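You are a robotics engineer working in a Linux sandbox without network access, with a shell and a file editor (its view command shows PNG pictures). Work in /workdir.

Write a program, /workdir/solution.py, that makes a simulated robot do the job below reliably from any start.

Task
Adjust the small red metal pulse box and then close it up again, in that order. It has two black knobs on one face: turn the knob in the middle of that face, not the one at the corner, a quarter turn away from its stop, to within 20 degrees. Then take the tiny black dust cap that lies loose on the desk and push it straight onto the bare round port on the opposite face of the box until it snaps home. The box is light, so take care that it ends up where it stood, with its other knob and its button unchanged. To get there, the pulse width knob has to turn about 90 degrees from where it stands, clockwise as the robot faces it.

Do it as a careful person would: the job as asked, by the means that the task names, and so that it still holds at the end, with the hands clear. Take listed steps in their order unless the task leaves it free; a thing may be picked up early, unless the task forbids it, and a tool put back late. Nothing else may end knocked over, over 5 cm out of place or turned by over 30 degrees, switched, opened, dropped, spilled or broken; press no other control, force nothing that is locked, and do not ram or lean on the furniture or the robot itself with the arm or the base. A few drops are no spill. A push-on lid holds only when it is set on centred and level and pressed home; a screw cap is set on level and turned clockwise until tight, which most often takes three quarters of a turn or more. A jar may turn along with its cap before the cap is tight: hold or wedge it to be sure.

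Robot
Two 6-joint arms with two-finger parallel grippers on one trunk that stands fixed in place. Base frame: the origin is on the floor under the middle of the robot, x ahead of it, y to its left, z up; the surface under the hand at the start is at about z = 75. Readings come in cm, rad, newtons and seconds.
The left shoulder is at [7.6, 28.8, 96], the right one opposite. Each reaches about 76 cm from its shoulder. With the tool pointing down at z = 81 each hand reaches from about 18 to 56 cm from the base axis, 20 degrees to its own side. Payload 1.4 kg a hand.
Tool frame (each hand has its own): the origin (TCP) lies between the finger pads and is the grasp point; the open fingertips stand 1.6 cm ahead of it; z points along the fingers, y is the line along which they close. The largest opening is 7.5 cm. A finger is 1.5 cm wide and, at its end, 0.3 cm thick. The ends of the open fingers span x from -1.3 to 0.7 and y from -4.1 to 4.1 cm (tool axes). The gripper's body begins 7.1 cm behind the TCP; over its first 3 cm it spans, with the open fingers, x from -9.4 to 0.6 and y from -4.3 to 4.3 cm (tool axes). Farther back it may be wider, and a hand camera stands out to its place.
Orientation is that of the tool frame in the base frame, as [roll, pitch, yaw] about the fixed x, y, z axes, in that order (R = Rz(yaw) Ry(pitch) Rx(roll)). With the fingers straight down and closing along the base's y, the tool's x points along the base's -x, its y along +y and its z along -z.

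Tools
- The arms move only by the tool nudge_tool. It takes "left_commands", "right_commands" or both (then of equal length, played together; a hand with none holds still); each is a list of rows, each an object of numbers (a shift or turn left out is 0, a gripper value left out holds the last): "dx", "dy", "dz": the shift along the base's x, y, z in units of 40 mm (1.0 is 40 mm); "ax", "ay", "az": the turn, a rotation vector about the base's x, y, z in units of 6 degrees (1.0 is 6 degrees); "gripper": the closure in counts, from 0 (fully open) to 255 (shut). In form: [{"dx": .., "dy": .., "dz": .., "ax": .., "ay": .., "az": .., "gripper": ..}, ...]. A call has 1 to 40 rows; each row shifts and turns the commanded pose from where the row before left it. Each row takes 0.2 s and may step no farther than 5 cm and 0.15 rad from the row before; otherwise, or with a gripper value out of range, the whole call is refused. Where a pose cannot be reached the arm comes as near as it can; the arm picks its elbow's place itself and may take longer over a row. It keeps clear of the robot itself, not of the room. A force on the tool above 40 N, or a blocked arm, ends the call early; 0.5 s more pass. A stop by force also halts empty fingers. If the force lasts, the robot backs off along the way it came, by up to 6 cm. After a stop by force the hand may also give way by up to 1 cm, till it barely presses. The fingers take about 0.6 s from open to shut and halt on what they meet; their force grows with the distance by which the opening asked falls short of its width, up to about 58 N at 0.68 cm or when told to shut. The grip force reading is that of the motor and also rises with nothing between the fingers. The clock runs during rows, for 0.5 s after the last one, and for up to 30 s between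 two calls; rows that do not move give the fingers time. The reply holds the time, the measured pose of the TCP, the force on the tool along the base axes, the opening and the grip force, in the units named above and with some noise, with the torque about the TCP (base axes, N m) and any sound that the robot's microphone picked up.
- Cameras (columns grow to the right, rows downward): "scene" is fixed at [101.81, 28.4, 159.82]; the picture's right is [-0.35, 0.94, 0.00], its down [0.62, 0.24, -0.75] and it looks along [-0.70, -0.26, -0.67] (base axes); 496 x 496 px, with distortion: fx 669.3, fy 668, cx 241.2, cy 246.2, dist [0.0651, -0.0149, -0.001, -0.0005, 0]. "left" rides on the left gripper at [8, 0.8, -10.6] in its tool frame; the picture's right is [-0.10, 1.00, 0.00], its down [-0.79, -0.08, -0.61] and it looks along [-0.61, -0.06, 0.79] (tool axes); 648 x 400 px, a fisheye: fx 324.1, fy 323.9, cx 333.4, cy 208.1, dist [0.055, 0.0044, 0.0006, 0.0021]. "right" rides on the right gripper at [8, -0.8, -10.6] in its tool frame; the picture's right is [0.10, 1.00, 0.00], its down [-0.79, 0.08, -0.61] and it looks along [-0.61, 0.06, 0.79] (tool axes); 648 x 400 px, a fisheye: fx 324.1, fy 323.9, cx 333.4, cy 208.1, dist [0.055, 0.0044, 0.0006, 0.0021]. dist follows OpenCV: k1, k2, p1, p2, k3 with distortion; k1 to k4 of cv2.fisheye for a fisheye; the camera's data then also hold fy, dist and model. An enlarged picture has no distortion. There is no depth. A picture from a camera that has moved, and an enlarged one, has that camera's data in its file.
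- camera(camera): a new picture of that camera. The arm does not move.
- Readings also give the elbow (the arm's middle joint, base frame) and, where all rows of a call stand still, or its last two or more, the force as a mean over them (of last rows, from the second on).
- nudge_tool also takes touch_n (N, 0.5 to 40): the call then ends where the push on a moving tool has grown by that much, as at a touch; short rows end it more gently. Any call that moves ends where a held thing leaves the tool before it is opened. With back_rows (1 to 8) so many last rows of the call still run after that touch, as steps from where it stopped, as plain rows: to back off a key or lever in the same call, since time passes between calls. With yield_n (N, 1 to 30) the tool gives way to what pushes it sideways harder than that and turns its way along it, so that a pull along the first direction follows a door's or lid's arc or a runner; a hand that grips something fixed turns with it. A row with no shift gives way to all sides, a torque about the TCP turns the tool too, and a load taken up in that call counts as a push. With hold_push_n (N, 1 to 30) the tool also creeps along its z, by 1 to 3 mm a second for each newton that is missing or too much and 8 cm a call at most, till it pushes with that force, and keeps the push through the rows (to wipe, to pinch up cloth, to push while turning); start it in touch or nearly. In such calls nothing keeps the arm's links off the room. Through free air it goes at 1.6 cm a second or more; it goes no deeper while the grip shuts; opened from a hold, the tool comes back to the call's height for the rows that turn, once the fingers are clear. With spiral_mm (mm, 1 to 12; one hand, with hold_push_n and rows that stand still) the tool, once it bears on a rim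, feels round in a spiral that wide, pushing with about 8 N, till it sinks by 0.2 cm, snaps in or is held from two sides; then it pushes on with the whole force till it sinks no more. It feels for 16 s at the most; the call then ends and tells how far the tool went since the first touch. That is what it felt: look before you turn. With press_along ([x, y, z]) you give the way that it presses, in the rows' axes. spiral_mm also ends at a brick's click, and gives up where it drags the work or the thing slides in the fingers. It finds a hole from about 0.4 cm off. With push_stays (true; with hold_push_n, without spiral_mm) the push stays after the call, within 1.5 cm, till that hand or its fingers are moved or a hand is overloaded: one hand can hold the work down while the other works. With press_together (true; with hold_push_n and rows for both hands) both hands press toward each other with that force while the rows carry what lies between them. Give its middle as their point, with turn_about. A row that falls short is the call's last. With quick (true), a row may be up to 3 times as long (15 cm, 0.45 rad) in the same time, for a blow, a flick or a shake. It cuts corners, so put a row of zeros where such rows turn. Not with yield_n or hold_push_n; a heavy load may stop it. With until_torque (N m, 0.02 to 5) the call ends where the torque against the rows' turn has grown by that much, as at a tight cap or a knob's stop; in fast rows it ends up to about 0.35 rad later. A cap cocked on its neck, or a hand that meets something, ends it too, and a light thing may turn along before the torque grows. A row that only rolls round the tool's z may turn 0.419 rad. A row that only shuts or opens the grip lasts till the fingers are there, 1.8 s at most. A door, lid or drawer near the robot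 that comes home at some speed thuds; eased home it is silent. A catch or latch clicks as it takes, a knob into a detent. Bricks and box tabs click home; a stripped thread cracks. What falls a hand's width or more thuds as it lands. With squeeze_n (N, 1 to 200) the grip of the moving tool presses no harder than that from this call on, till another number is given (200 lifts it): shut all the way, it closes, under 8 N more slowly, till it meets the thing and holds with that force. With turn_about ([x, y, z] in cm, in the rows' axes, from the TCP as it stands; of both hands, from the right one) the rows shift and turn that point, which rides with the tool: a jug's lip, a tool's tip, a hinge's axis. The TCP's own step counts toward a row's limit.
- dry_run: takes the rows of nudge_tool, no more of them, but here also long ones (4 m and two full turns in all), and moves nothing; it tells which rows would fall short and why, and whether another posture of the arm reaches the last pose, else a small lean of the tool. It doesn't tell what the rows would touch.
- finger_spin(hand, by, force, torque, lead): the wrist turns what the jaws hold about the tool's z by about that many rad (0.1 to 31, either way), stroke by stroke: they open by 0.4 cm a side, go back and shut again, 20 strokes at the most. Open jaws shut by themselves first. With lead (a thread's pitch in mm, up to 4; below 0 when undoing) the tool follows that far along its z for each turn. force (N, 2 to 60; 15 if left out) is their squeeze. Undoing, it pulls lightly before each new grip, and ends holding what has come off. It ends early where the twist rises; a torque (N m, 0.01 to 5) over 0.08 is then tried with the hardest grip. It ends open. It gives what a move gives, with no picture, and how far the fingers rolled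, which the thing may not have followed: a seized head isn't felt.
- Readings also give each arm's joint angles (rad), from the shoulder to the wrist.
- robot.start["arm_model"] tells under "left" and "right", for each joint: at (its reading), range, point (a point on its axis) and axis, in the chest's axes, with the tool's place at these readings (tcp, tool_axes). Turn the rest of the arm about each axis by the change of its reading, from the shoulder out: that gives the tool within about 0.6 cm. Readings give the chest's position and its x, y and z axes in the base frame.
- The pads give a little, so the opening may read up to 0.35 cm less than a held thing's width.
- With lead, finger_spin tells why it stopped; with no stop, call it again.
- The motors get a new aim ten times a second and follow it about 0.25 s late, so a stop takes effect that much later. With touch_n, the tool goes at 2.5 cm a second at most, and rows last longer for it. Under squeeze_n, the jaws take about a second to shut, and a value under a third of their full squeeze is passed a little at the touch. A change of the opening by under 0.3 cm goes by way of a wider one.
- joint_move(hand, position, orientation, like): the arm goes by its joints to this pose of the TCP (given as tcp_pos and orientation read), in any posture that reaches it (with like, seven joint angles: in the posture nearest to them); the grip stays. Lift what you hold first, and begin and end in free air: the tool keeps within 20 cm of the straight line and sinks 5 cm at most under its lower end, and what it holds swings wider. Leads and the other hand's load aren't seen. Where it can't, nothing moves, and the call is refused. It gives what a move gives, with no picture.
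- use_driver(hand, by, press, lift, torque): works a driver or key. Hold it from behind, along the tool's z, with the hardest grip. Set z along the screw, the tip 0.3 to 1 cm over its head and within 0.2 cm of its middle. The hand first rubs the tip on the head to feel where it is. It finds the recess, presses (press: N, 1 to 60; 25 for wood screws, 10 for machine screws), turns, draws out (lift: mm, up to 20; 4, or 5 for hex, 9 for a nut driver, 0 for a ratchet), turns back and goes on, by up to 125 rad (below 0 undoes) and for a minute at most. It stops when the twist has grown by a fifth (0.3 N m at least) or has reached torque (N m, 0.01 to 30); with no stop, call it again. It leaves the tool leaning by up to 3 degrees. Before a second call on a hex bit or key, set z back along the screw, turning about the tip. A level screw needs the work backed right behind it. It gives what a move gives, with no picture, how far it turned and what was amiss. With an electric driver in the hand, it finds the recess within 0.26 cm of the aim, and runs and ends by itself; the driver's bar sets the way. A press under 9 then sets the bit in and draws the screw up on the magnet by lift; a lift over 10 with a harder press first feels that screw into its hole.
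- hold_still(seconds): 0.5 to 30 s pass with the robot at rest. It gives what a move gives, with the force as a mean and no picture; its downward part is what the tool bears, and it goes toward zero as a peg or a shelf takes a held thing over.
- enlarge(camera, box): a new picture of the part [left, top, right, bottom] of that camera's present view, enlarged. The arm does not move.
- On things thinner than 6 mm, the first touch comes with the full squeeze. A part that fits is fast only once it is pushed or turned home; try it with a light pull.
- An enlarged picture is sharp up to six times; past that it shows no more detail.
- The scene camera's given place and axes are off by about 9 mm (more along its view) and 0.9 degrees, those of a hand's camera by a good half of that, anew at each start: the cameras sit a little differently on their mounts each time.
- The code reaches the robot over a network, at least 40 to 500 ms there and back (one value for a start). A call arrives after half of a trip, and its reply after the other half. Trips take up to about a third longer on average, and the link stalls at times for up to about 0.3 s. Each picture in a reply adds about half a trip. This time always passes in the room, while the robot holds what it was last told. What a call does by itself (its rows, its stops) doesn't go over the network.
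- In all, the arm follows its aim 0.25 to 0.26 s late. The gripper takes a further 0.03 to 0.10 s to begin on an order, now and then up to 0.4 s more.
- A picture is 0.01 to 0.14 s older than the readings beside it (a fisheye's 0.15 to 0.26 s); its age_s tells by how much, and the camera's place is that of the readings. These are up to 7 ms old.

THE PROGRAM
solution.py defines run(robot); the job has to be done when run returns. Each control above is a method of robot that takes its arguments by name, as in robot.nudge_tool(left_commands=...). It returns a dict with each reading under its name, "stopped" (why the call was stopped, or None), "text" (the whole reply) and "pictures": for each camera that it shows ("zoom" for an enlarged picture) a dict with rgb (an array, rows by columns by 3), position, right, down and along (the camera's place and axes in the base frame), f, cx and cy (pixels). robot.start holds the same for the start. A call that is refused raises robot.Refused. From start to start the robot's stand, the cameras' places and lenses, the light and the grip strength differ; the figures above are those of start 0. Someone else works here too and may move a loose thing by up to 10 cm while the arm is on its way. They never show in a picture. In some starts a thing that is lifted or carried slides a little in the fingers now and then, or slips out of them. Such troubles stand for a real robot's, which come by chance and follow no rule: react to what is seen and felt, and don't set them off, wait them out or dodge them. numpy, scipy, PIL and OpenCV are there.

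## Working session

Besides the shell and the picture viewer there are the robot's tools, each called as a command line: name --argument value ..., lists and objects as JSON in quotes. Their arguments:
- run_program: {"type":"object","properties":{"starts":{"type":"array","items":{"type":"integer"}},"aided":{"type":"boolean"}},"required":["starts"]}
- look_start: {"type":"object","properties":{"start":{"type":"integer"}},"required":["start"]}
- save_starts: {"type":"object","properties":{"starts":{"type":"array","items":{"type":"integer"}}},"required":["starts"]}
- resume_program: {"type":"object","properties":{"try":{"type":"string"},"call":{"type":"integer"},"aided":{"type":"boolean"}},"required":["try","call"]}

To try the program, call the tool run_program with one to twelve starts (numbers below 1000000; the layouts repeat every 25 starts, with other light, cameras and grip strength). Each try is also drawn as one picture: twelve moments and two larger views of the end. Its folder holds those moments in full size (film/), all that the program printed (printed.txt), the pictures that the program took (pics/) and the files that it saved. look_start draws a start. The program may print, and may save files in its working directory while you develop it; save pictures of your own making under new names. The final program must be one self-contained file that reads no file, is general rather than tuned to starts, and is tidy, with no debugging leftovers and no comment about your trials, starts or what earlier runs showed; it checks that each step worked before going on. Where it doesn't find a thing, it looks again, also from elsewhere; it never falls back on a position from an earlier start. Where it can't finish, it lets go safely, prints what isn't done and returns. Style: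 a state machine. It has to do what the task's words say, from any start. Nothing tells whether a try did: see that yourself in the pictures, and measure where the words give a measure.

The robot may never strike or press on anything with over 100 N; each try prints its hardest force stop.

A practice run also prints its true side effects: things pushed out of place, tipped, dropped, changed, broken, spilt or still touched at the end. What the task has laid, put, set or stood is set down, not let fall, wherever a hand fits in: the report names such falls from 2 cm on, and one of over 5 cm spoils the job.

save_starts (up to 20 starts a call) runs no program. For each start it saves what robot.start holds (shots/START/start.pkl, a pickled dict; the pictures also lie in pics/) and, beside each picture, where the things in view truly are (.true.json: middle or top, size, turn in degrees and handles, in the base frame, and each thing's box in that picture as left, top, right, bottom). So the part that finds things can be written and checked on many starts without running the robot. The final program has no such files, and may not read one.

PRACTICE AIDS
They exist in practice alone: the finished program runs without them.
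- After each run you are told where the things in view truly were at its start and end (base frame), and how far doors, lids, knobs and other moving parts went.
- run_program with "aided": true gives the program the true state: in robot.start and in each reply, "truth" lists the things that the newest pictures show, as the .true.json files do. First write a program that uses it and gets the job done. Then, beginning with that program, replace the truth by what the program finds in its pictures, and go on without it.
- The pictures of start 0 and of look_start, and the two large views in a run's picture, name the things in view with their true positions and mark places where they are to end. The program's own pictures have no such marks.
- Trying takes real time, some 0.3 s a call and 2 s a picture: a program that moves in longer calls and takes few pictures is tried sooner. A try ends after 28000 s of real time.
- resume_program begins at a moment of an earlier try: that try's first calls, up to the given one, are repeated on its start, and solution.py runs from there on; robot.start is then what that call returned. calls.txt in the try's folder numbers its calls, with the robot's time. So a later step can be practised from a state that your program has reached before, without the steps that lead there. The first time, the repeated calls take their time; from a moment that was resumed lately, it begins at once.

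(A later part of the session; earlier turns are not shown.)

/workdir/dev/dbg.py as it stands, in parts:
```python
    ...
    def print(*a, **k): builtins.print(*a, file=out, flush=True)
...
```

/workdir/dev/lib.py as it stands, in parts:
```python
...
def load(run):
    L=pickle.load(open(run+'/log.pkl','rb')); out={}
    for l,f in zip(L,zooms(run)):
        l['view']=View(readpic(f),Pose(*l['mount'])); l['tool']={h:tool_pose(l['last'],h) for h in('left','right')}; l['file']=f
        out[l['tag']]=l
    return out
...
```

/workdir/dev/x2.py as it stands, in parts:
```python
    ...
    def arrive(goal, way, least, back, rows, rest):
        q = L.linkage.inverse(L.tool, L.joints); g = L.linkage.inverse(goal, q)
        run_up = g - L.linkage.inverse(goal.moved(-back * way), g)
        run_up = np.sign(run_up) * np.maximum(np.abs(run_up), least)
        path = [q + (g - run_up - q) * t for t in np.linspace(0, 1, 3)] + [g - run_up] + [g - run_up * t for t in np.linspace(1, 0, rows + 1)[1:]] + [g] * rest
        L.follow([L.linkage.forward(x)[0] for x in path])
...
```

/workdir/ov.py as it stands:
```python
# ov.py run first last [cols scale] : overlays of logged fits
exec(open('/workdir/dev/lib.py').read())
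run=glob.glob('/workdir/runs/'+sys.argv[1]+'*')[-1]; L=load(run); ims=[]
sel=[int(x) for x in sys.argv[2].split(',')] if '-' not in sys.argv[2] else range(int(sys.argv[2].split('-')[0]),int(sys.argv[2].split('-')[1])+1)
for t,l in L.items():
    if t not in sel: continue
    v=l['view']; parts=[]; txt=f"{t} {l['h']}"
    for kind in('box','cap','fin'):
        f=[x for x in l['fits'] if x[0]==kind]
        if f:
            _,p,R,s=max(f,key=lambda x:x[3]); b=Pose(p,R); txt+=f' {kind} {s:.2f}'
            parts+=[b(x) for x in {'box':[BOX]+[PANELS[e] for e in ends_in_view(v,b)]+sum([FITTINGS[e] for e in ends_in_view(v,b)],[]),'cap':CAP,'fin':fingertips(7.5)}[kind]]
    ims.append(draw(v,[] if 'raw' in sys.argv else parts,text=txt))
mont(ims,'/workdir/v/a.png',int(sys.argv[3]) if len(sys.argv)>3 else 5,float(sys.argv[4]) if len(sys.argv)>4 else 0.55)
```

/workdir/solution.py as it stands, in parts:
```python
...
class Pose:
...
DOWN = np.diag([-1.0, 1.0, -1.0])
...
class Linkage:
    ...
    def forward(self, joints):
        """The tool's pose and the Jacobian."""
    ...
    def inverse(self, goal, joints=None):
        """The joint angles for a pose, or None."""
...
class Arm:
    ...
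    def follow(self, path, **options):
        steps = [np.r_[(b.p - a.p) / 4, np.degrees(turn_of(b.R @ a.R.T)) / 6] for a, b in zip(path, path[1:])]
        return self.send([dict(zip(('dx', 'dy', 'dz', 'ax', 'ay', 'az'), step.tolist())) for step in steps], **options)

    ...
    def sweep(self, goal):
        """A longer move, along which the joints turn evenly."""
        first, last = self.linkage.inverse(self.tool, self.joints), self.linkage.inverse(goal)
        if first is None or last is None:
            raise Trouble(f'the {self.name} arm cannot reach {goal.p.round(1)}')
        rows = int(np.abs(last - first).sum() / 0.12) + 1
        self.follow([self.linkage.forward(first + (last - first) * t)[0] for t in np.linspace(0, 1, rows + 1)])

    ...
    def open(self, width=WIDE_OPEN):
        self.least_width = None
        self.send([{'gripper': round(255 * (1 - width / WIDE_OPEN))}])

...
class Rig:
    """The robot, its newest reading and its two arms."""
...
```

```bash
cd /workdir
sed -e 's/^ *//' runs/011_start0/out.txt | grep -vE "^\.[0-9]+ t[0-9]+ [lr] n1 .*\] *$" | sed -e 's/steer\/see_presented_box\/see_box/S/' | cut -c1-175 | sed -n '/take_box.*widt/,$p' | grep -vE "^cap <" | sed -n '8,200p'
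```

```text
.14 t17 r n2 [33.52 -6.94 78.68] F[-0.9, 0.4, 2.5] w7.5 g0.1 q[ 36  36 103  39  90  37]   
look 16 right run/take_box/see_box  widt=0.0 box[33.5, -8.1, 76.1] y0.0 t0 rate=0.0
box <[-0.24  0.08  1.76] [   0.1 -179.1    0.2]> 0.89
.17 t20 r n1 [33.02 -7.28 77.11] F[0.3, 0.5, 2.0] w7.5 g0.1 q[ 36  38 105  36  90  37] {'touch_n': 12}  
.18 t21 r n1 [33.05 -7.29 76.94] F[-2.4, -2.1, 2.1] w7.5 g0.0 q[ 36  38 105  35  91  37] {'touch_n': 12}  
.19 t22 r n1 [33.05 -7.3  76.94] F[-2.5, -2.0, 0.7] w7.5 g0.2 q[ 36  38 105  35  91  37] {'touch_n': 12}  
.20 t22 r n1 [33.07 -7.3  76.95] F[-0.4, -0.6, 1.3] w7.5 g0.1 q[ 36  38 105  35  91  37] {'touch_n': 12}  
look 21 right run/take_box/see_box  widt=0.0 box[33.5, -8.1, 76.1] y0.0 t0 rate=0.0
box <[-0.29 -0.1   0.67] [ -0.2 180.    0.1]> 0.94
.22 t25 r n3 [33.13 -7.28 76.9 ] F[1.9, -0.1, 1.4] w5.26 g57.9 q[ 36  38 105  35  91  37] {'squeeze_n': 200} [255] 
look 23 right take_box/see_held_box/see_box  widt=0.0 box[33.5, -8.2, 76.2] y-1.0 t0 rate=0.0
box <[-0.25 -0.01  0.67] [  -0.1 -180.    -0. ]> 0.9
look 25 left run/present_knobs/calibrate  widt=0.0 box[33.5, -8.2, 76.2] y-1.0 t0 rate=0.0
fin <[-0.1  -0.13 -0.57] [-0.1  0.   0.1]> 1.0
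stage <[33.39 -7.2  80.19] [  6.1  36.7 -45.2]> 21.160329369217294
.26 t28 r n2 [32.66 -7.66 78.77] F[1.7, -0.1, -3.6] w5.26 g58.0 q[ 36  35 104  40  91  37]   
.27 t33 r n19 [34.11 -7.06 81.43] F[0.4, 1.1, -1.3] w5.26 g57.9 q[21 50 85 66 63 62]   
look 29 right present/see_held_box/see_box  widt=0.0 box[34.0, -7.3, 80.7] y-51.0 t37 rate=0.0
box <[-0.26 -0.01  0.68] [  -0.1 -179.9   -0. ]> 0.99
.31 t44 l n40 [29.    1.18 85.68] F[1.5, -0.7, -2.5] w1.86 g0.1 q[ 63   6 151 -27 102 -64]   
.32 t45 l n3 [27.79 -0.01 86.69] F[1.5, -1.6, -1.4] w1.86 g0.0 q[ 66   6 153 -32 102 -71]   
look 33 left present_knobs/see_presented_box/see_box  widt=0.0 box[34.0, -7.3, 80.6] y-51.0 t37 rate=0.0
box <[-7.93 -1.62 -0.12] [70.  74.4 73.5]> 0.08
box <[-10.94   0.86  -1.22] [72.  69.1 70.4]> 1.0
.34 t49 l n6 [29.91 -3.7  85.86] F[-3.0, 4.5, 1.9] w1.86 g0.1 q[ 64  14 143 -33 101 -48]   
look 36 left S  widt=0.0 box[34.0, -7.3, 80.6] y-51.0 t37 rate=0.0
box <[-6.82 -0.02  0.1 ] [52.1 78.3 52. ]> 0.92
pointer -134.98688797794176 -134.4823882049097
look 47 left S  widt=0.0 box[34.0, -7.4, 80.6] y-51.0 t38 rate=0.0
box <[-5.36  0.05  0.23] [52.  78.5 52.1]> 0.92
look 51 left S  widt=0.0 box[34.0, -7.4, 80.6] y-51.0 t38 rate=0.0
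box <[-5.41  0.11  0.18] [51.6 78.8 51.9]> 0.92
look 56 left S  widt=0.0 box[34.0, -7.4, 80.6] y-51.0 t38 rate=0.0
box <[-5.44 -0.05  0.12] [52.1 78.4 52.3]> 0.91
look 62 left S  widt=0.0 box[34.0, -7.4, 80.6] y-51.0 t38 rate=0.0
box <[-4.16 -0.12  0.05] [52.2 78.7 52. ]> 0.9
.63 t74 l n3 [31.32 -5.38 83.85] F[0.8, -1.8, 0.5] w0.88 g30.6 q[ 62  21 138 -34 100 -47] {'squeeze_n': 15} [255] 
.64 t78 l n15 [31.34 -5.29 83.85] F[0.8, 0.3, 1.7] w0.88 g30.1 q[ 65  25 143 -43 102 -92]   
look 65 left turn_knob/see_presented_box/see_box  widt=44.7 box[34.1, -7.4, 80.6] y-51.0 t38 rate=0.0
box <[-4.29 -0.02  0.03] [85.2 58.1 85.8]> 0.77
box <[-4.29 -0.02  0.03] [85.2 58.1 85.8]> 0.77
.67 t82 l n2 [30.31 -4.06 84.55] F[2.9, -2.9, -3.1] w1.88 g0.0 q[ 65  22 146 -42 103 -92]   
look 68 left turn_knob/see_presented_box/see_box  widt=45.9 box[34.1, -7.4, 80.6] y-51.0 t38 rate=0.0
box <[-5.92  0.08 -0.35] [85.7 57.9 86.3]> 0.75
box <[-5.92  0.08 -0.35] [85.7 57.9 86.3]> 0.75
pointer -88.12367422303971 -135.0161011388902
.69 t87 l n10 [30.31 -4.14 84.15] F[-0.7, -0.1, -2.5] w1.88 g0.1 q[ 63  18 142 -34 100 -49]   
look 72 left S  widt=45.9 box[34.0, -7.4, 80.6] y-51.0 t38 rate=0.0
box <[-5.45 -0.08  0.04] [53.  77.7 52.8]> 0.92
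look 83 left S  widt=52.2 box[34.2, -7.6, 80.3] y-51.0 t37 rate=0.0
box <[-4.65 -0.04  0.41] [54.5 79.7 52.4]> 0.76
box <[-4.65 -0.04  0.41] [54.5 79.7 52.4]> 0.76
look 92 left S  widt=52.5 box[34.2, -7.7, 80.3] y-51.0 t37 rate=0.0
box <[-4.09  0.14  0.09] [52.1 77.3 53.8]> 0.91
look 103 left S  widt=52.5 box[34.2, -7.6, 80.3] y-51.0 t37 rate=0.0
box <[-4.26 -0.03  0.04] [53.2 77.9 53.3]> 0.91
.104 t118 l n3 [31.48 -5.53 83.58] F[-1.4, 1.1, 1.8] w0.9 g29.5 q[ 63  23 138 -36 100 -49] {'squeeze_n': 15} [255] 
.105 t121 l n15 [31.56 -5.56 83.59] F[-1.0, 1.6, 1.7] w0.9 g29.2 q[ 64  27 142 -43 102 -90]   
look 106 left turn_knob/see_presented_box/see_box  widt=94.4 box[34.4, -7.8, 80.3] y-51.0 t37 rate=0.0
box <[-4.36  0.01  0.06] [84.5 59.5 84.3]> 0.78
box <[-4.36  0.01  0.06] [84.5 59.5 84.3]> 0.78
.108 t125 l n2 [30.66 -4.64 84.55] F[1.2, -1.7, -3.1] w1.9 g0.0 q[ 65  23 145 -43 102 -91]   
look 109 left turn_knob/see_presented_box/see_box  widt=94.5 box[34.3, -7.8, 80.3] y-51.0 t37 rate=0.0
box <[-5.95 -0.1   0.08] [84.9 58.7 84.8]> 0.72
box <[-5.95 -0.1   0.08] [84.9 58.7 84.8]> 0.72
pointer -40.00297880532742 -134.9372752651926
.110 t129 l n5 [27.54 -0.81 88.03] F[2.4, -2.7, -3.0] w1.9 g0.1 q[ 68   6 155 -35 104 -89]   
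.111 t137 l n40 [31.58 17.98 86.85] F[-6.1, 1.8, -1.1] w1.9 g0.0 q[ 26  11 118  44  92   5]   
.112 t139 l n6 [30.7  20.   89.04] F[-2.9, 1.1, -0.6] w1.9 g0.1 q[ 19  11 113  56  90  19]   
.113 t144 r n19 [32.64 -7.11 80.03] F[3.3, 1.8, -3.0] w5.26 g57.9 q[ 36  35 101  44  90  38]   
look 114 right put_box/see_held_box/see_box  widt=94.5 box[33.1, -8.0, 79.2] y-2.0 t3 rate=0.0
box <[-0.26 -0.01  0.67] [   0.  -179.9   -0.1]> 0.93
.115 t146 r n2 [33.41 -6.92 78.59] F[3.5, 2.2, -0.6] w5.26 g57.9 q[ 36  35 104  37  91  37]   
.120 t150 r n6 [33.24 -7.14 76.9 ] F[-1.0, -0.9, 0.3] w5.26 g58.1 q[ 36  38 104  36  91  37] {'touch_n': 5}  stopped in row 6 (right hand): the force on the tool changed by as
look 122 right turn_knob/put_box/see_box  widt=94.5 box[33.6, -8.0, 76.1] y-1.0 t0 rate=0.0
box <[-0.25 -0.    0.66] [  0.1 180.   -0.2]> 0.94
put (0.14983284908841812, np.float64(0.1277132075817165))
.123 t154 r n5 [32.94 -7.39 82.25] F[-1.3, -1.7, -2.6] w7.46 g0.0 q[ 36  32 100  47  91  37]   
.125 t158 l n10 [33.96 11.01 91.05] F[-5.6, 4.6, -2.1] w7.44 g0.0 q[30 24 91 65 90 30]   
survey 126 left
look 127 left run/find_cap/see_cap  widt=94.5 box[33.6, -8.0, 76.1] y-1.0 t0 rate=0.0 cap[47.0, 10.0, 75.5] y180.0 t0
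.129 t167 l n11 [46.5   9.36 80.5 ] F[-5.9, 3.1, 1.4] w2.76 g4.5 q[28 41 89 32 99 26]   
look 130 left run/take_cap/see_cap  widt=94.5 cap[47.0, 10.0, 75.5] y180.0 t0 box[33.6, -8.0, 76.1] y-1.0 t0 rate=0.0
.131 t169 l n2 [47.11  9.43 79.11] F[-1.2, -0.3, 1.8] w2.48 g0.0 q[28 42 92 27 99 26]   
look 141 left run/take_cap/see_cap  widt=94.5 cap[47.0, 10.0, 75.5] y180.0 t0 box[33.6, -8.0, 76.1] y-1.0 t0 rate=0.0
look 144 left run/take_cap/see_cap  widt=94.5 cap[47.0, 10.0, 75.5] y180.0 t0 box[33.6, -8.0, 76.1] y-1.0 t0 rate=0.0
look 146 left run/take_cap/see_cap  widt=94.5 cap[47.0, 10.0, 75.5] y180.0 t0 box[33.6, -8.0, 76.1] y-1.0 t0 rate=0.0
.147 t182 l n3 [46.72  9.44 77.13] F[-0.4, -0.3, 2.2] w0.76 g43.3 q[ 28  43  95  21 100  27] {'squeeze_n': 30} [255] 
look 148 left run/take_cap/see_held_cap  widt=94.5 cap[47.0, 10.0, 75.5] y-180.0 t0 box[33.6, -8.0, 76.1] y-1.0 t0 rate=0.0
.149 t183 l n2 [45.89  9.9  77.52] F[1.7, 0.0, -2.8] w0.76 g43.7 q[ 28  42  95  25 100  26]   
look 150 left run/take_cap/see_held_cap  widt=94.5 cap[46.1, 10.5, 76.0] y-180.0 t2 box[33.6, -8.0, 76.1] y-1.0 t0 rate=0.0
look 152 right run/take_box/see_box  widt=94.5 cap[46.1, 10.4, 76.0] y-180.0 t2 box[33.6, -8.0, 76.1] y-1.0 t0 rate=0.0
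box <[-0.18  0.14  6.88] [ -0.1 179.5  -0. ]> 0.84
.153 t187 r n3 [33.7  -6.88 80.83] F[-0.6, -0.3, 2.4] w7.46 g0.0 q[ 36  34 101  43  91  37]   
look 155 right run/take_box/see_box  widt=94.5 cap[46.2, 10.4, 76.0] y-180.0 t2 box[33.6, -8.0, 76.1] y-1.0 t0 rate=0.0
box <[-0.35  0.05  3.68] [ -0.  179.7  -0.2]> 0.9
.156 t190 r n2 [33.33 -7.24 78.03] F[-1.7, 0.1, 1.4] w7.46 g0.1 q[ 36  37 103  39  90  37]   
look 157 right run/take_box/see_box  widt=94.5 cap[46.2, 10.4, 76.1] y-180.0 t2 box[33.6, -8.0, 76.1] y-1.0 t0 rate=0.0
box <[-0.22 -0.01  1.79] [  -0.1 -179.1    0. ]> 0.89
.158 t192 r n1 [33.32 -7.19 77.04] F[-2.3, -2.0, 1.4] w7.46 g0.0 q[ 36  38 104  36  90  37] {'touch_n': 12}  
look 159 right run/take_box/see_box  widt=94.5 box[33.6, -8.0, 76.1] y-1.0 t0 cap[46.2, 10.4, 76.1] y-180.0 t2 rate=0.0
box <[-0.14 -0.04  0.83] [  -0.1 -179.8   -0.5]> 0.92
.160 t194 r n3 [33.34 -7.23 77.04] F[-1.7, -0.5, 2.6] w5.26 g58.1 q[ 36  38 104  36  90  37] {'squeeze_n': 200} [255] 
look 161 right take_box/see_held_box/see_box  widt=94.5 box[33.6, -8.0, 76.2] y-1.0 t0 cap[46.2, 10.4, 76.1] y-180.0 t2 rate=0.0
box <[-0.15 -0.01  0.83] [   0.  -179.7   -0.5]> 0.87
stage <[33.49 -7.14 80.12] [ 36.5 -21.  115.6]> 20.47399672444682
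.162 t196 r n2 [32.7  -7.64 78.58] F[0.4, -1.6, -3.8] w5.26 g57.6 q[ 36  36 103  40  91  37]   
.163 t199 r n27 [32.28 -8.75 79.73] F[-0.1, 0.4, -0.4] w0.0 g38.9 q[ 34  34 104  41  81   4]   stopped in row 9 (right hand): the held thing left the tool; the commanded pose 
Traceback (most recent call last):
File "solution.py", line 886, in run
try: _run(Spy())
~~~~^^^^^^^
File "solution.py", line 836, in run
Job(robot).run()
~~~~~~~~~~~~~~^^
File "solution.py", line 593, in run
state = state()
File "solution.py", line 802, in present_port
if not self.present([spin(roll, -STAGE_TILT, yaw) for yaw in range(90, 141, 10) for roll in (-10, 0, 10)],
~~~~~~~~~~~~^^^^^^^^^^^^^^^^^^^^^^^^^^^^^^^^^^^^^^^^^^^^^^^^^^^^^^^^^^^^^^^^^^^^^^^^^^^^^^^^^^^^^^^
[self.at_port(-1), self.at_port(6)]):
^^^^^^^^^^^^^^^^^^^^^^^^^^^^^^^^^^^^
File "solution.py", line 690, in present
self.right.sweep(stage @ self.held_box.inv())
~~~~~~~~~~~~~~~~^^^^^^^^^^^^^^^^^^^^^^^^^^^^^
File "solution.py", line 489, in sweep
self.follow([self.linkage.forward(first + (last - first) * t)[0] for t in np.linspace(0, 1, rows + 1)])
~~~~~~~~~~~^^^^^^^^^^^^^^^^^^^^^^^^^^^^^^^^^^^^^^^^^^^^^^^^^^^^^^^^^^^^^^^^^^^^^^^^^^^^^^^^^^^^^^^^^^^^
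File "solution.py", line 475, in follow
return self.send([dict(zip(('dx', 'dy', 'dz', 'ax', 'ay', 'az'), step.tolist())) for step in steps], **options)
~~~~~~~~~^^^^^^^^^^^^^^^^^^^^^^^^^^^^^^^^^^^^^^^^^^^^^^^^^^^^^^^^^^^^^^^^^^^^^^^^^^^^^^^^^^^^^^^^^^^^^^^
File "solution.py", line 466, in send
stopped = self.rig.call('nudge_tool', self, **{self.name + '_commands': rows[first:first + 40]}, **options)
File "solution.py", line 857, in call
try: return _call(self, control, mover, **a)
~~~~~^^^^^^^^^^^^^^^^^^^^^^^^^^^
File "solution.py", line 551, in call
raise Slipped(arm)
<run_path>.Slipped: the right hand lost what it held
```

```bash
cd /workdir
cat > dev/x6.py <<'E'


def run(robot):
    import pickle
    rig = Rig(robot); out = []; rng = np.random.default_rng(0)
    rig.right.sweep(Pose([30, -30, 95], DOWN))
    for arm, name, q in ((rig.left, 'knob', [63, 18, 140, -36, 100, -70]), (rig.left, 'port', [36, 34, 124, -32, 38, -84]), (rig.left, 'cap', [28, 50, 66, 39, 97, 28]), (rig.left, 'cap2', [28, 36, 92, 27, 99, 26]),
                         (rig.right, 'box', [30, 32, 100, 38, 90, 30])):
        if name == 'box': rig.left.sweep(Pose([30, 30, 95], DOWN))
        q = np.radians(q); arm.sweep(arm.linkage.forward(q)[0])
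        for k in range(20):
            q0 = arm.linkage.inverse(arm.tool, arm.joints)
            d = np.where(rng.random(6) < 0.75, np.sign(q - q0), -np.sign(q - q0)) * rng.uniform(0.035, 0.06, 6)
            d = np.where(np.abs(q0 + d - q) > 0.075, -d, d)
            n = [2, 5][k // 10]
            arm.follow([arm.linkage.forward(q0 + d * t)[0] for t in np.linspace(0, 1, n + 1)])
            out.append((name, n, d, arm.linkage.inverse(arm.tool, arm.joints) - q0))
    pickle.dump(out, open('x6.pkl', 'wb'))
E
cat src/[a-c]_*.py dev/x6.py > solution.py
```

```text
(no output)
```

run_program --starts '[0,4,6,12]' --aided true

```text
start 0: the program ran to its end; ended at 171 s after 109 calls; force stops 0; side effects: none; picture: runs/017_start0/film.png
truly, at the start (base frame, cm): pulse width knob middle [30.8, -8.0, 76.2], turned to 0.0 degrees (shut 0.0, open 270.0); pulse box fibre port middle [36.3, -9.8, 76.2], turned 90.0 degrees; green plug middle [39.0, 5.9, 75.3], turned -143.0 degrees; gate transformer board middle [32.9, -0.7, 76.4], turned -5.0 degrees; transformer wire middle [37.6, 1.5, 75.3]; transformer wire middle [37.8, 1.4, 75.3]; driver dust cap middle [41.0, 1.2, 75.8], turned -89.0 degrees; driver board middle [44.5, 1.0, 76.0], turned 1.0 degrees; pulse box dust cap middle [47.0, 10.0, 75.5], turned 180.0 degrees; red pulse box middle [33.5, -8.1, 76.1], turned 0.0 degrees; pulse rate knob middle [30.9, -6.4, 76.2], turned to 0.0 degrees (shut 0.0, open 270.0); 4A gate lead plug middle [49.8, 0.3, 75.3], turned 160.0 degrees; 3A gate lead plug middle [50.3, -1.0, 75.3], turned 137.0 degrees; 2A gate lead plug middle [52.3, -1.3, 75.3], turned -38.0 degrees; 1A gate lead plug middle [52.1, -3.0, 75.3], turned 155.0 degrees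; audio jack plug middle [52.9, -3.5, 76.0], turned -5.0 degrees
truly, at the end (base frame, cm): pulse width knob middle [30.8, -8.0, 76.2], turned to 0.0 degrees (shut 0.0, open 270.0); pulse box fibre port middle [36.3, -9.8, 76.2], turned 90.0 degrees; pulse box power button middle [36.0, -8.5, 76.2], slid to -0.0 (shut 0.0, open 0.2); red pulse box middle [33.5, -8.1, 76.1], turned 0.0 degrees; pulse rate knob middle [30.9, -6.4, 76.2], turned to 0.0 degrees (shut 0.0, open 270.0); driver dust cap middle [41.0, 1.2, 75.8], turned -89.0 degrees; transformer wire middle [37.8, 1.4, 75.3]; gate transformer board middle [32.9, -0.7, 76.4], turned -5.0 degrees; transformer wire middle [37.6, 1.5, 75.3]; driver board middle [44.5, 1.0, 76.0], turned 1.0 degrees; 3A gate lead plug middle [50.3, -1.0, 75.3], turned 137.0 degrees; 4A gate lead plug middle [49.8, 0.3, 75.3], turned 160.0 degrees; 1A gate lead plug middle [52.1, -3.0, 75.3], turned 155.0 degrees; audio jack plug middle [52.9, -3.5, 76.0], turned -5.0 degrees; 2A gate lead plug middle [52.3, -1.3, 75.3], turned -38.0 degrees; white phono tail middle [54.4, -7.6, 75.5]
truly, parts that move: pulse width knob turns from 0 (shut) to 270 (open) degrees: 0 at the start, 0 to 0 on the way, 0 at the end; pulse rate knob turns from 0 (shut) to 270 (open) degrees: 0 at the start, 0 to 0 on the way, 0 at the end; yellow-ringed fibre plug's bayonet sleeve turns from 90 (shut) to 0 (open) degrees: 0 at the start, 0 to 0 on the way, 0 at the end; pulse box power button slides from 0 (shut) to 2 (open) mm: -0 at the start, -0 to -0 on the way, -0 at the end

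start 4: the program ran to its end; ended at 186 s after 109 calls; force stops 0; side effects: none; picture: runs/017_start4/film.png
truly, at the start (base frame, cm): pulse width knob middle [35.8, -13.0, 76.2], turned to 0.0 degrees (shut 0.0, open 270.0); pulse box fibre port middle [41.3, -14.8, 76.2], turned 90.0 degrees; green plug middle [44.0, 0.9, 75.3], turned -143.0 degrees; gate transformer board middle [37.9, -5.7, 76.4], turned -5.0 degrees; transformer wire middle [42.6, -3.5, 75.3]; transformer wire middle [42.8, -3.6, 75.3]; driver dust cap middle [46.0, -3.8, 75.8], turned -89.0 degrees; pulse rate knob middle [35.9, -11.4, 76.2], turned to 0.0 degrees (shut 0.0, open 270.0); pulse box dust cap middle [52.0, 5.0, 75.5], turned 180.0 degrees; driver board middle [49.5, -4.0, 76.0], turned 1.0 degrees; red pulse box middle [38.5, -13.1, 76.1], turned 0.0 degrees; 4A gate lead plug middle [54.8, -4.7, 75.3], turned 160.0 degrees; 3A gate lead plug middle [55.3, -6.0, 75.3], turned 137.0 degrees; 2A gate lead plug middle [57.3, -6.3, 75.3], turned -38.0 degrees; 1A gate lead plug middle [57.1, -8.0, 75.3], turned 155.0 degrees; audio jack plug middle [57.9, -8.5, 76.0], turned -5.0 degrees
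truly, at the end (base frame, cm): pulse width knob middle [35.8, -13.0, 76.2], turned to 0.0 degrees (shut 0.0, open 270.0); pulse box fibre port middle [41.3, -14.8, 76.2], turned 90.0 degrees; gate transformer board middle [37.9, -5.7, 76.4], turned -5.0 degrees; pulse rate knob middle [35.9, -11.4, 76.2], turned to 0.0 degrees (shut 0.0, open 270.0); red pulse box middle [38.5, -13.1, 76.1], turned 0.0 degrees; transformer wire middle [42.6, -3.5, 75.3]; transformer wire middle [42.8, -3.6, 75.3]; driver dust cap middle [46.0, -3.8, 75.8], turned -89.0 degrees; green plug middle [44.0, 0.9, 75.3], turned -143.0 degrees; driver board middle [49.5, -4.0, 76.0], turned 1.0 degrees; 4A gate lead plug middle [54.8, -4.7, 75.3], turned 160.0 degrees; 3A gate lead plug middle [55.3, -6.0, 75.3], turned 137.0 degrees; 1A gate lead plug middle [57.1, -8.0, 75.3], turned 155.0 degrees; 2A gate lead plug middle [57.3, -6.3, 75.3], turned -38.0 degrees; audio jack plug middle [57.9, -8.5, 76.0], turned -5.0 degrees; pulse box dust cap middle [52.0, 5.0, 75.5], turned 180.0 degrees
truly, parts that move: pulse width knob turns from 0 (shut) to 270 (open) degrees: 0 at the start, 0 to 0 on the way, 0 at the end; pulse rate knob turns from 0 (shut) to 270 (open) degrees: 0 at the start, 0 to 0 on the way, 0 at the end; yellow-ringed fibre plug's bayonet sleeve turns from 90 (shut) to 0 (open) degrees: 0 at the start, 0 to 0 on the way, 0 at the end

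start 6: the program ran to its end; ended at 210 s after 109 calls; force stops 0; side effects: none; picture: runs/017_start6/film.png
truly, at the start (base frame, cm): pulse width knob middle [30.8, -8.0, 76.2], turned to 0.0 degrees (shut 0.0, open 270.0); pulse box fibre port middle [36.3, -9.8, 76.2], turned 90.0 degrees; green plug middle [39.0, 5.9, 75.3], turned -143.0 degrees; gate transformer board middle [32.9, -0.7, 76.4], turned -5.0 degrees; transformer wire middle [37.6, 1.5, 75.3]; transformer wire middle [37.8, 1.4, 75.3]; driver dust cap middle [41.0, 1.2, 75.8], turned -89.0 degrees; pulse box dust cap middle [47.0, 10.0, 75.5], turned 180.0 degrees; driver board middle [44.5, 1.0, 76.0], turned 1.0 degrees; pulse rate knob middle [30.9, -6.4, 76.2], turned to 0.0 degrees (shut 0.0, open 270.0); red pulse box middle [33.5, -8.1, 76.1], turned 0.0 degrees; pulse box power button middle [36.0, -8.5, 76.2], slid to -0.0 (shut 0.0, open 0.2); number 4 gate lead middle [59.0, 2.7, 75.2]; driver power lead middle [59.2, 2.8, 75.2]; number 2 gate lead middle [59.1, 1.6, 75.3]; number 3 gate lead middle [59.6, 1.1, 75.3]
truly, at the end (base frame, cm): pulse width knob middle [30.8, -8.0, 76.2], turned to 0.0 degrees (shut 0.0, open 270.0); pulse box fibre port middle [36.3, -9.8, 76.2], turned 90.0 degrees; red pulse box middle [33.5, -8.1, 76.1], turned 0.0 degrees; pulse rate knob middle [30.9, -6.4, 76.2], turned to 0.0 degrees (shut 0.0, open 270.0); gate transformer board middle [32.9, -0.7, 76.4], turned -5.0 degrees; driver dust cap middle [41.0, 1.2, 75.8], turned -89.0 degrees; transformer wire middle [37.8, 1.4, 75.3]; transformer wire middle [37.6, 1.5, 75.3]; driver board middle [44.5, 1.0, 76.0], turned 1.0 degrees; 1A gate lead plug middle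 [52.1, -3.0, 75.3], turned 155.0 degrees; audio jack plug middle [52.9, -3.5, 76.0], turned -5.0 degrees; white phono tail middle [54.4, -7.6, 75.5]; red phono tail middle [54.6, -7.4, 75.5]; green plug middle [39.0, 5.9, 75.3], turned -143.0 degrees; white phono plug middle [54.5, -3.5, 75.9], turned -26.0 degrees; yellow-ringed fibre plug's bayonet sleeve middle [56.2, -12.6, 75.9], turned to 0.0 degrees (shut 90.0, open 0.0)
truly, parts that move: pulse width knob turns from 0 (shut) to 270 (open) degrees: 0 at the start, 0 to 0 on the way, 0 at the end; pulse rate knob turns from 0 (shut) to 270 (open) degrees: 0 at the start, 0 to 0 on the way, 0 at the end; pulse box power button slides from 0 (shut) to 2 (open) mm: -0 at the start, -0 to -0 on the way, -0 at the end; yellow-ringed fibre plug's bayonet sleeve turns from 90 (shut) to 0 (open) degrees: 0 at the start, 0 to 0 on the way, 0 at the end

start 12: the program ran to its end; ended at 210 s after 109 calls; force stops 0; side effects: none; picture: runs/017_start12/film.png
truly, at the start (base frame, cm): pulse width knob middle [30.8, -8.0, 76.2], turned to 0.0 degrees (shut 0.0, open 270.0); pulse box fibre port middle [36.3, -9.8, 76.2], turned 90.0 degrees; pulse box power button middle [36.0, -8.5, 76.2], slid to -0.0 (shut 0.0, open 0.2); red pulse box middle [33.5, -8.1, 76.1], turned 0.0 degrees; pulse rate knob middle [30.9, -6.4, 76.2], turned to 0.0 degrees (shut 0.0, open 270.0); green plug middle [39.0, 5.9, 75.3], turned -143.0 degrees; gate transformer board middle [32.9, -0.7, 76.4], turned -5.0 degrees; transformer wire middle [37.6, 1.5, 75.3]; transformer wire middle [37.8, 1.4, 75.3]; driver dust cap middle [41.0, 1.2, 75.8], turned -89.0 degrees; pulse box dust cap middle [47.0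, 10.0, 75.5], turned 180.0 degrees; driver board middle [44.5, 1.0, 76.0], turned 1.0 degrees; yellow-ringed fibre plug middle [57.4, -12.4, 75.8], turned 96.0 degrees; 4A gate lead plug middle [49.8, 0.3, 75.3], turned 160.0 degrees; 3A gate lead plug middle [50.3, -1.0, 75.3], turned 137.0 degrees; black audio lead middle [56.5, -8.4, 75.2]
truly, at the end (base frame, cm): pulse width knob middle [31.3, -7.8, 76.2], turned to 0.0 degrees (shut 0.0, open 270.0); pulse box fibre port middle [36.7, -9.8, 76.2], turned 86.0 degrees; pulse box power button middle [36.5, -8.5, 76.2], slid to -0.0 (shut 0.0, open 0.2); red pulse box middle [34.0, -8.0, 76.1], turned -4.0 degrees; pulse rate knob middle [31.4, -6.2, 76.2], turned to 0.0 degrees (shut 0.0, open 270.0); gate transformer board middle [32.9, -0.7, 76.4], turned -5.0 degrees; driver dust cap middle [41.0, 1.2, 75.8], turned -89.0 degrees; transformer wire middle [37.8, 1.4, 75.3]; transformer wire middle [37.6, 1.5, 75.3]; driver board middle [44.5, 1.0, 76.0], turned 1.0 degrees; green plug middle [39.0, 5.9, 75.3], turned -143.0 degrees; 3A gate lead plug middle [50.3, -1.0, 75.3], turned 137.0 degrees; 4A gate lead plug middle [49.8, 0.3, 75.3], turned 160.0 degrees; 1A gate lead plug middle [52.1, -3.0, 75.3], turned 155.0 degrees; audio jack plug middle [52.9, -3.5, 76.0], turned -5.0 degrees; 2A gate lead plug middle [52.3, -1.3, 75.3], turned -38.0 degrees
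truly, parts that move: pulse width knob turns from 0 (shut) to 270 (open) degrees: 0 at the start, 0 to 0 on the way, 0 at the end; pulse box power button slides from 0 (shut) to 2 (open) mm: -0 at the start, -0 to -0 on the way, -0 at the end; pulse rate knob turns from 0 (shut) to 270 (open) degrees: 0 at the start, 0 to 0 on the way, 0 at the end
```

```bash
cd /workdir && cat > an5.py <<'E'
import pickle,numpy as np,glob,sys
np.set_printoptions(precision=1,suppress=True,linewidth=200,floatmode='fixed')
for name in('knob','port','cap','cap2','box'):
  for f in sorted(glob.glob('runs/017*/x6.pkl')):
    out=[o for o in pickle.load(open(f,'rb')) if o[0]==name]
    d=np.array([o[2] for o in out]); m=np.array([o[3] for o in out])
    lag=np.cumsum(d-m,0)*1000; D=[];r=[];dn=[]
    for j in range(6):
        s=np.sign(d[:,j]); A=np.c_[s*(np.arange(20)<10),s*(np.arange(20)>=10),np.ones(20)]; c=np.linalg.lstsq(A,lag[:,j],rcond=None)[0]
        D.append(c[0]); dn.append(c[1]); r.append(np.std(lag[:,j]-A@c))
    print(f'{name:5s}{f[9:16]:8s}','D fast',np.array(D),'slow',np.array(dn),'res',np.array(r))
E
python an5.py
```

```text
knob start0/  D fast [3.9 9.6 6.0 4.7 3.7 4.4] slow [ 3.3 11.0  4.3  7.1  3.8  5.5] res [1.7 6.0 4.9 5.4 2.9 2.4]
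knob start12  D fast [2.3 8.4 6.0 6.7 4.9 4.2] slow [ 4.5 10.0  5.7  5.3  6.2  4.9] res [6.9 8.5 3.2 5.6 4.8 6.7]
knob start4/  D fast [ 2.4 11.9  3.8  6.3  5.6  4.3] slow [5.0 6.9 6.9 6.0 4.2 5.6] res [11.1 10.7  3.9  7.9  5.3  9.1]
knob start6/  D fast [3.5 9.9 7.1 5.7 6.2 6.6] slow [ 4.2 10.5  6.9  5.7  6.6  6.2] res [1.8 3.2 2.8 3.2 3.4 3.3]
port start0/  D fast [ 3.2 11.4  7.6  7.9  6.0  2.8] slow [ 3.3 12.0  6.0  5.2  6.1  2.9] res [1.3 3.3 5.1 7.1 3.1 5.3]
port start12  D fast [ 3.0 12.1  7.7  3.4  7.4  3.7] slow [ 3.6 11.2  7.1  1.9  7.2  5.3] res [1.7 6.1 7.7 8.3 3.8 3.9]
port start4/  D fast [3.6 9.9 6.7 7.4 7.5 6.8] slow [ 2.6 11.8  5.2  5.6  6.2  6.7] res [2.4 6.2 6.4 7.8 2.8 3.7]
port start6/  D fast [ 2.1 12.2  6.5  7.6  8.8  6.4] slow [ 3.5 12.9  5.8  2.9  5.6  7.3] res [1.8 3.4 5.6 6.6 3.0 3.9]
cap  start0/  D fast [ 3.1 18.6  1.7  6.2  3.3  4.8] slow [ 4.4 14.4  5.0  3.6  4.9  5.3] res [ 1.9 12.2 14.3  5.0  3.7  3.8]
cap  start12  D fast [ 4.2 17.4  2.7  4.1  5.3  4.3] slow [ 4.0 13.3  2.5  2.0  4.8  3.7] res [ 1.3  9.5 13.4  7.5  2.8  2.2]
cap  start4/  D fast [ 2.5 16.7  8.3  3.3  2.6  5.9] slow [ 3.2 17.1  8.2  5.3  6.1  4.6] res [ 2.2  7.7 12.2  5.8  2.1  2.1]
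cap  start6/  D fast [ 3.3 15.1  5.7  5.2  6.3  5.4] slow [ 3.3 13.8  9.3  3.6  5.8  5.3] res [ 1.7  6.8 11.2  5.9  3.5  4.5]
cap2 start0/  D fast [ 3.0 14.0  7.5  5.4  5.5  3.0] slow [ 3.8 13.6  6.4  5.5  6.5  5.1] res [1.3 6.5 6.1 3.9 2.1 2.3]
cap2 start12  D fast [ 3.0 13.0  6.7  6.4  5.6  3.5] slow [ 3.7 14.3  5.0  5.5  5.4  4.7] res [1.0 4.1 5.6 3.6 2.2 2.4]
cap2 start4/  D fast [ 2.7 14.3  4.5  7.3  5.5  6.5] slow [ 4.1 14.9  5.4  4.6  3.2  6.0] res [2.7 5.6 8.1 6.7 4.3 2.7]
cap2 start6/  D fast [ 2.6 13.4  7.1  4.2  5.3  7.1] slow [ 3.7 14.9  6.1  3.8  5.6  5.4] res [1.4 2.9 5.2 4.6 3.4 2.5]
box  start0/  D fast [ 3.8 12.9  6.6  6.0  5.6  3.9] slow [ 4.3 11.6  5.7  5.9  5.2  6.5] res [2.3 3.4 5.6 5.6 3.3 2.7]
box  start12  D fast [ 1.7 12.9  5.8  5.1  6.1  6.1] slow [ 3.8 10.0  6.3  4.4  7.3  4.8] res [2.0 4.4 5.4 3.5 3.4 2.9]
box  start4/  D fast [ 3.8 11.9  8.1  4.5  6.2  2.3] slow [ 3.8 14.3  5.8  5.7  5.8  4.4] res [2.0 3.5 4.3 3.9 3.4 3.8]
box  start6/  D fast [ 2.6 16.1 10.8  7.4  6.3  4.5] slow [ 3.5 11.9  6.1  5.2  8.4  5.2] res [2.0 4.0 4.1 4.3 2.4 2.9]
```

```bash
cd /workdir
python ov.py 011_start0 62,65,68,83,109,146 3 0.75
```

```text
(no output)
```

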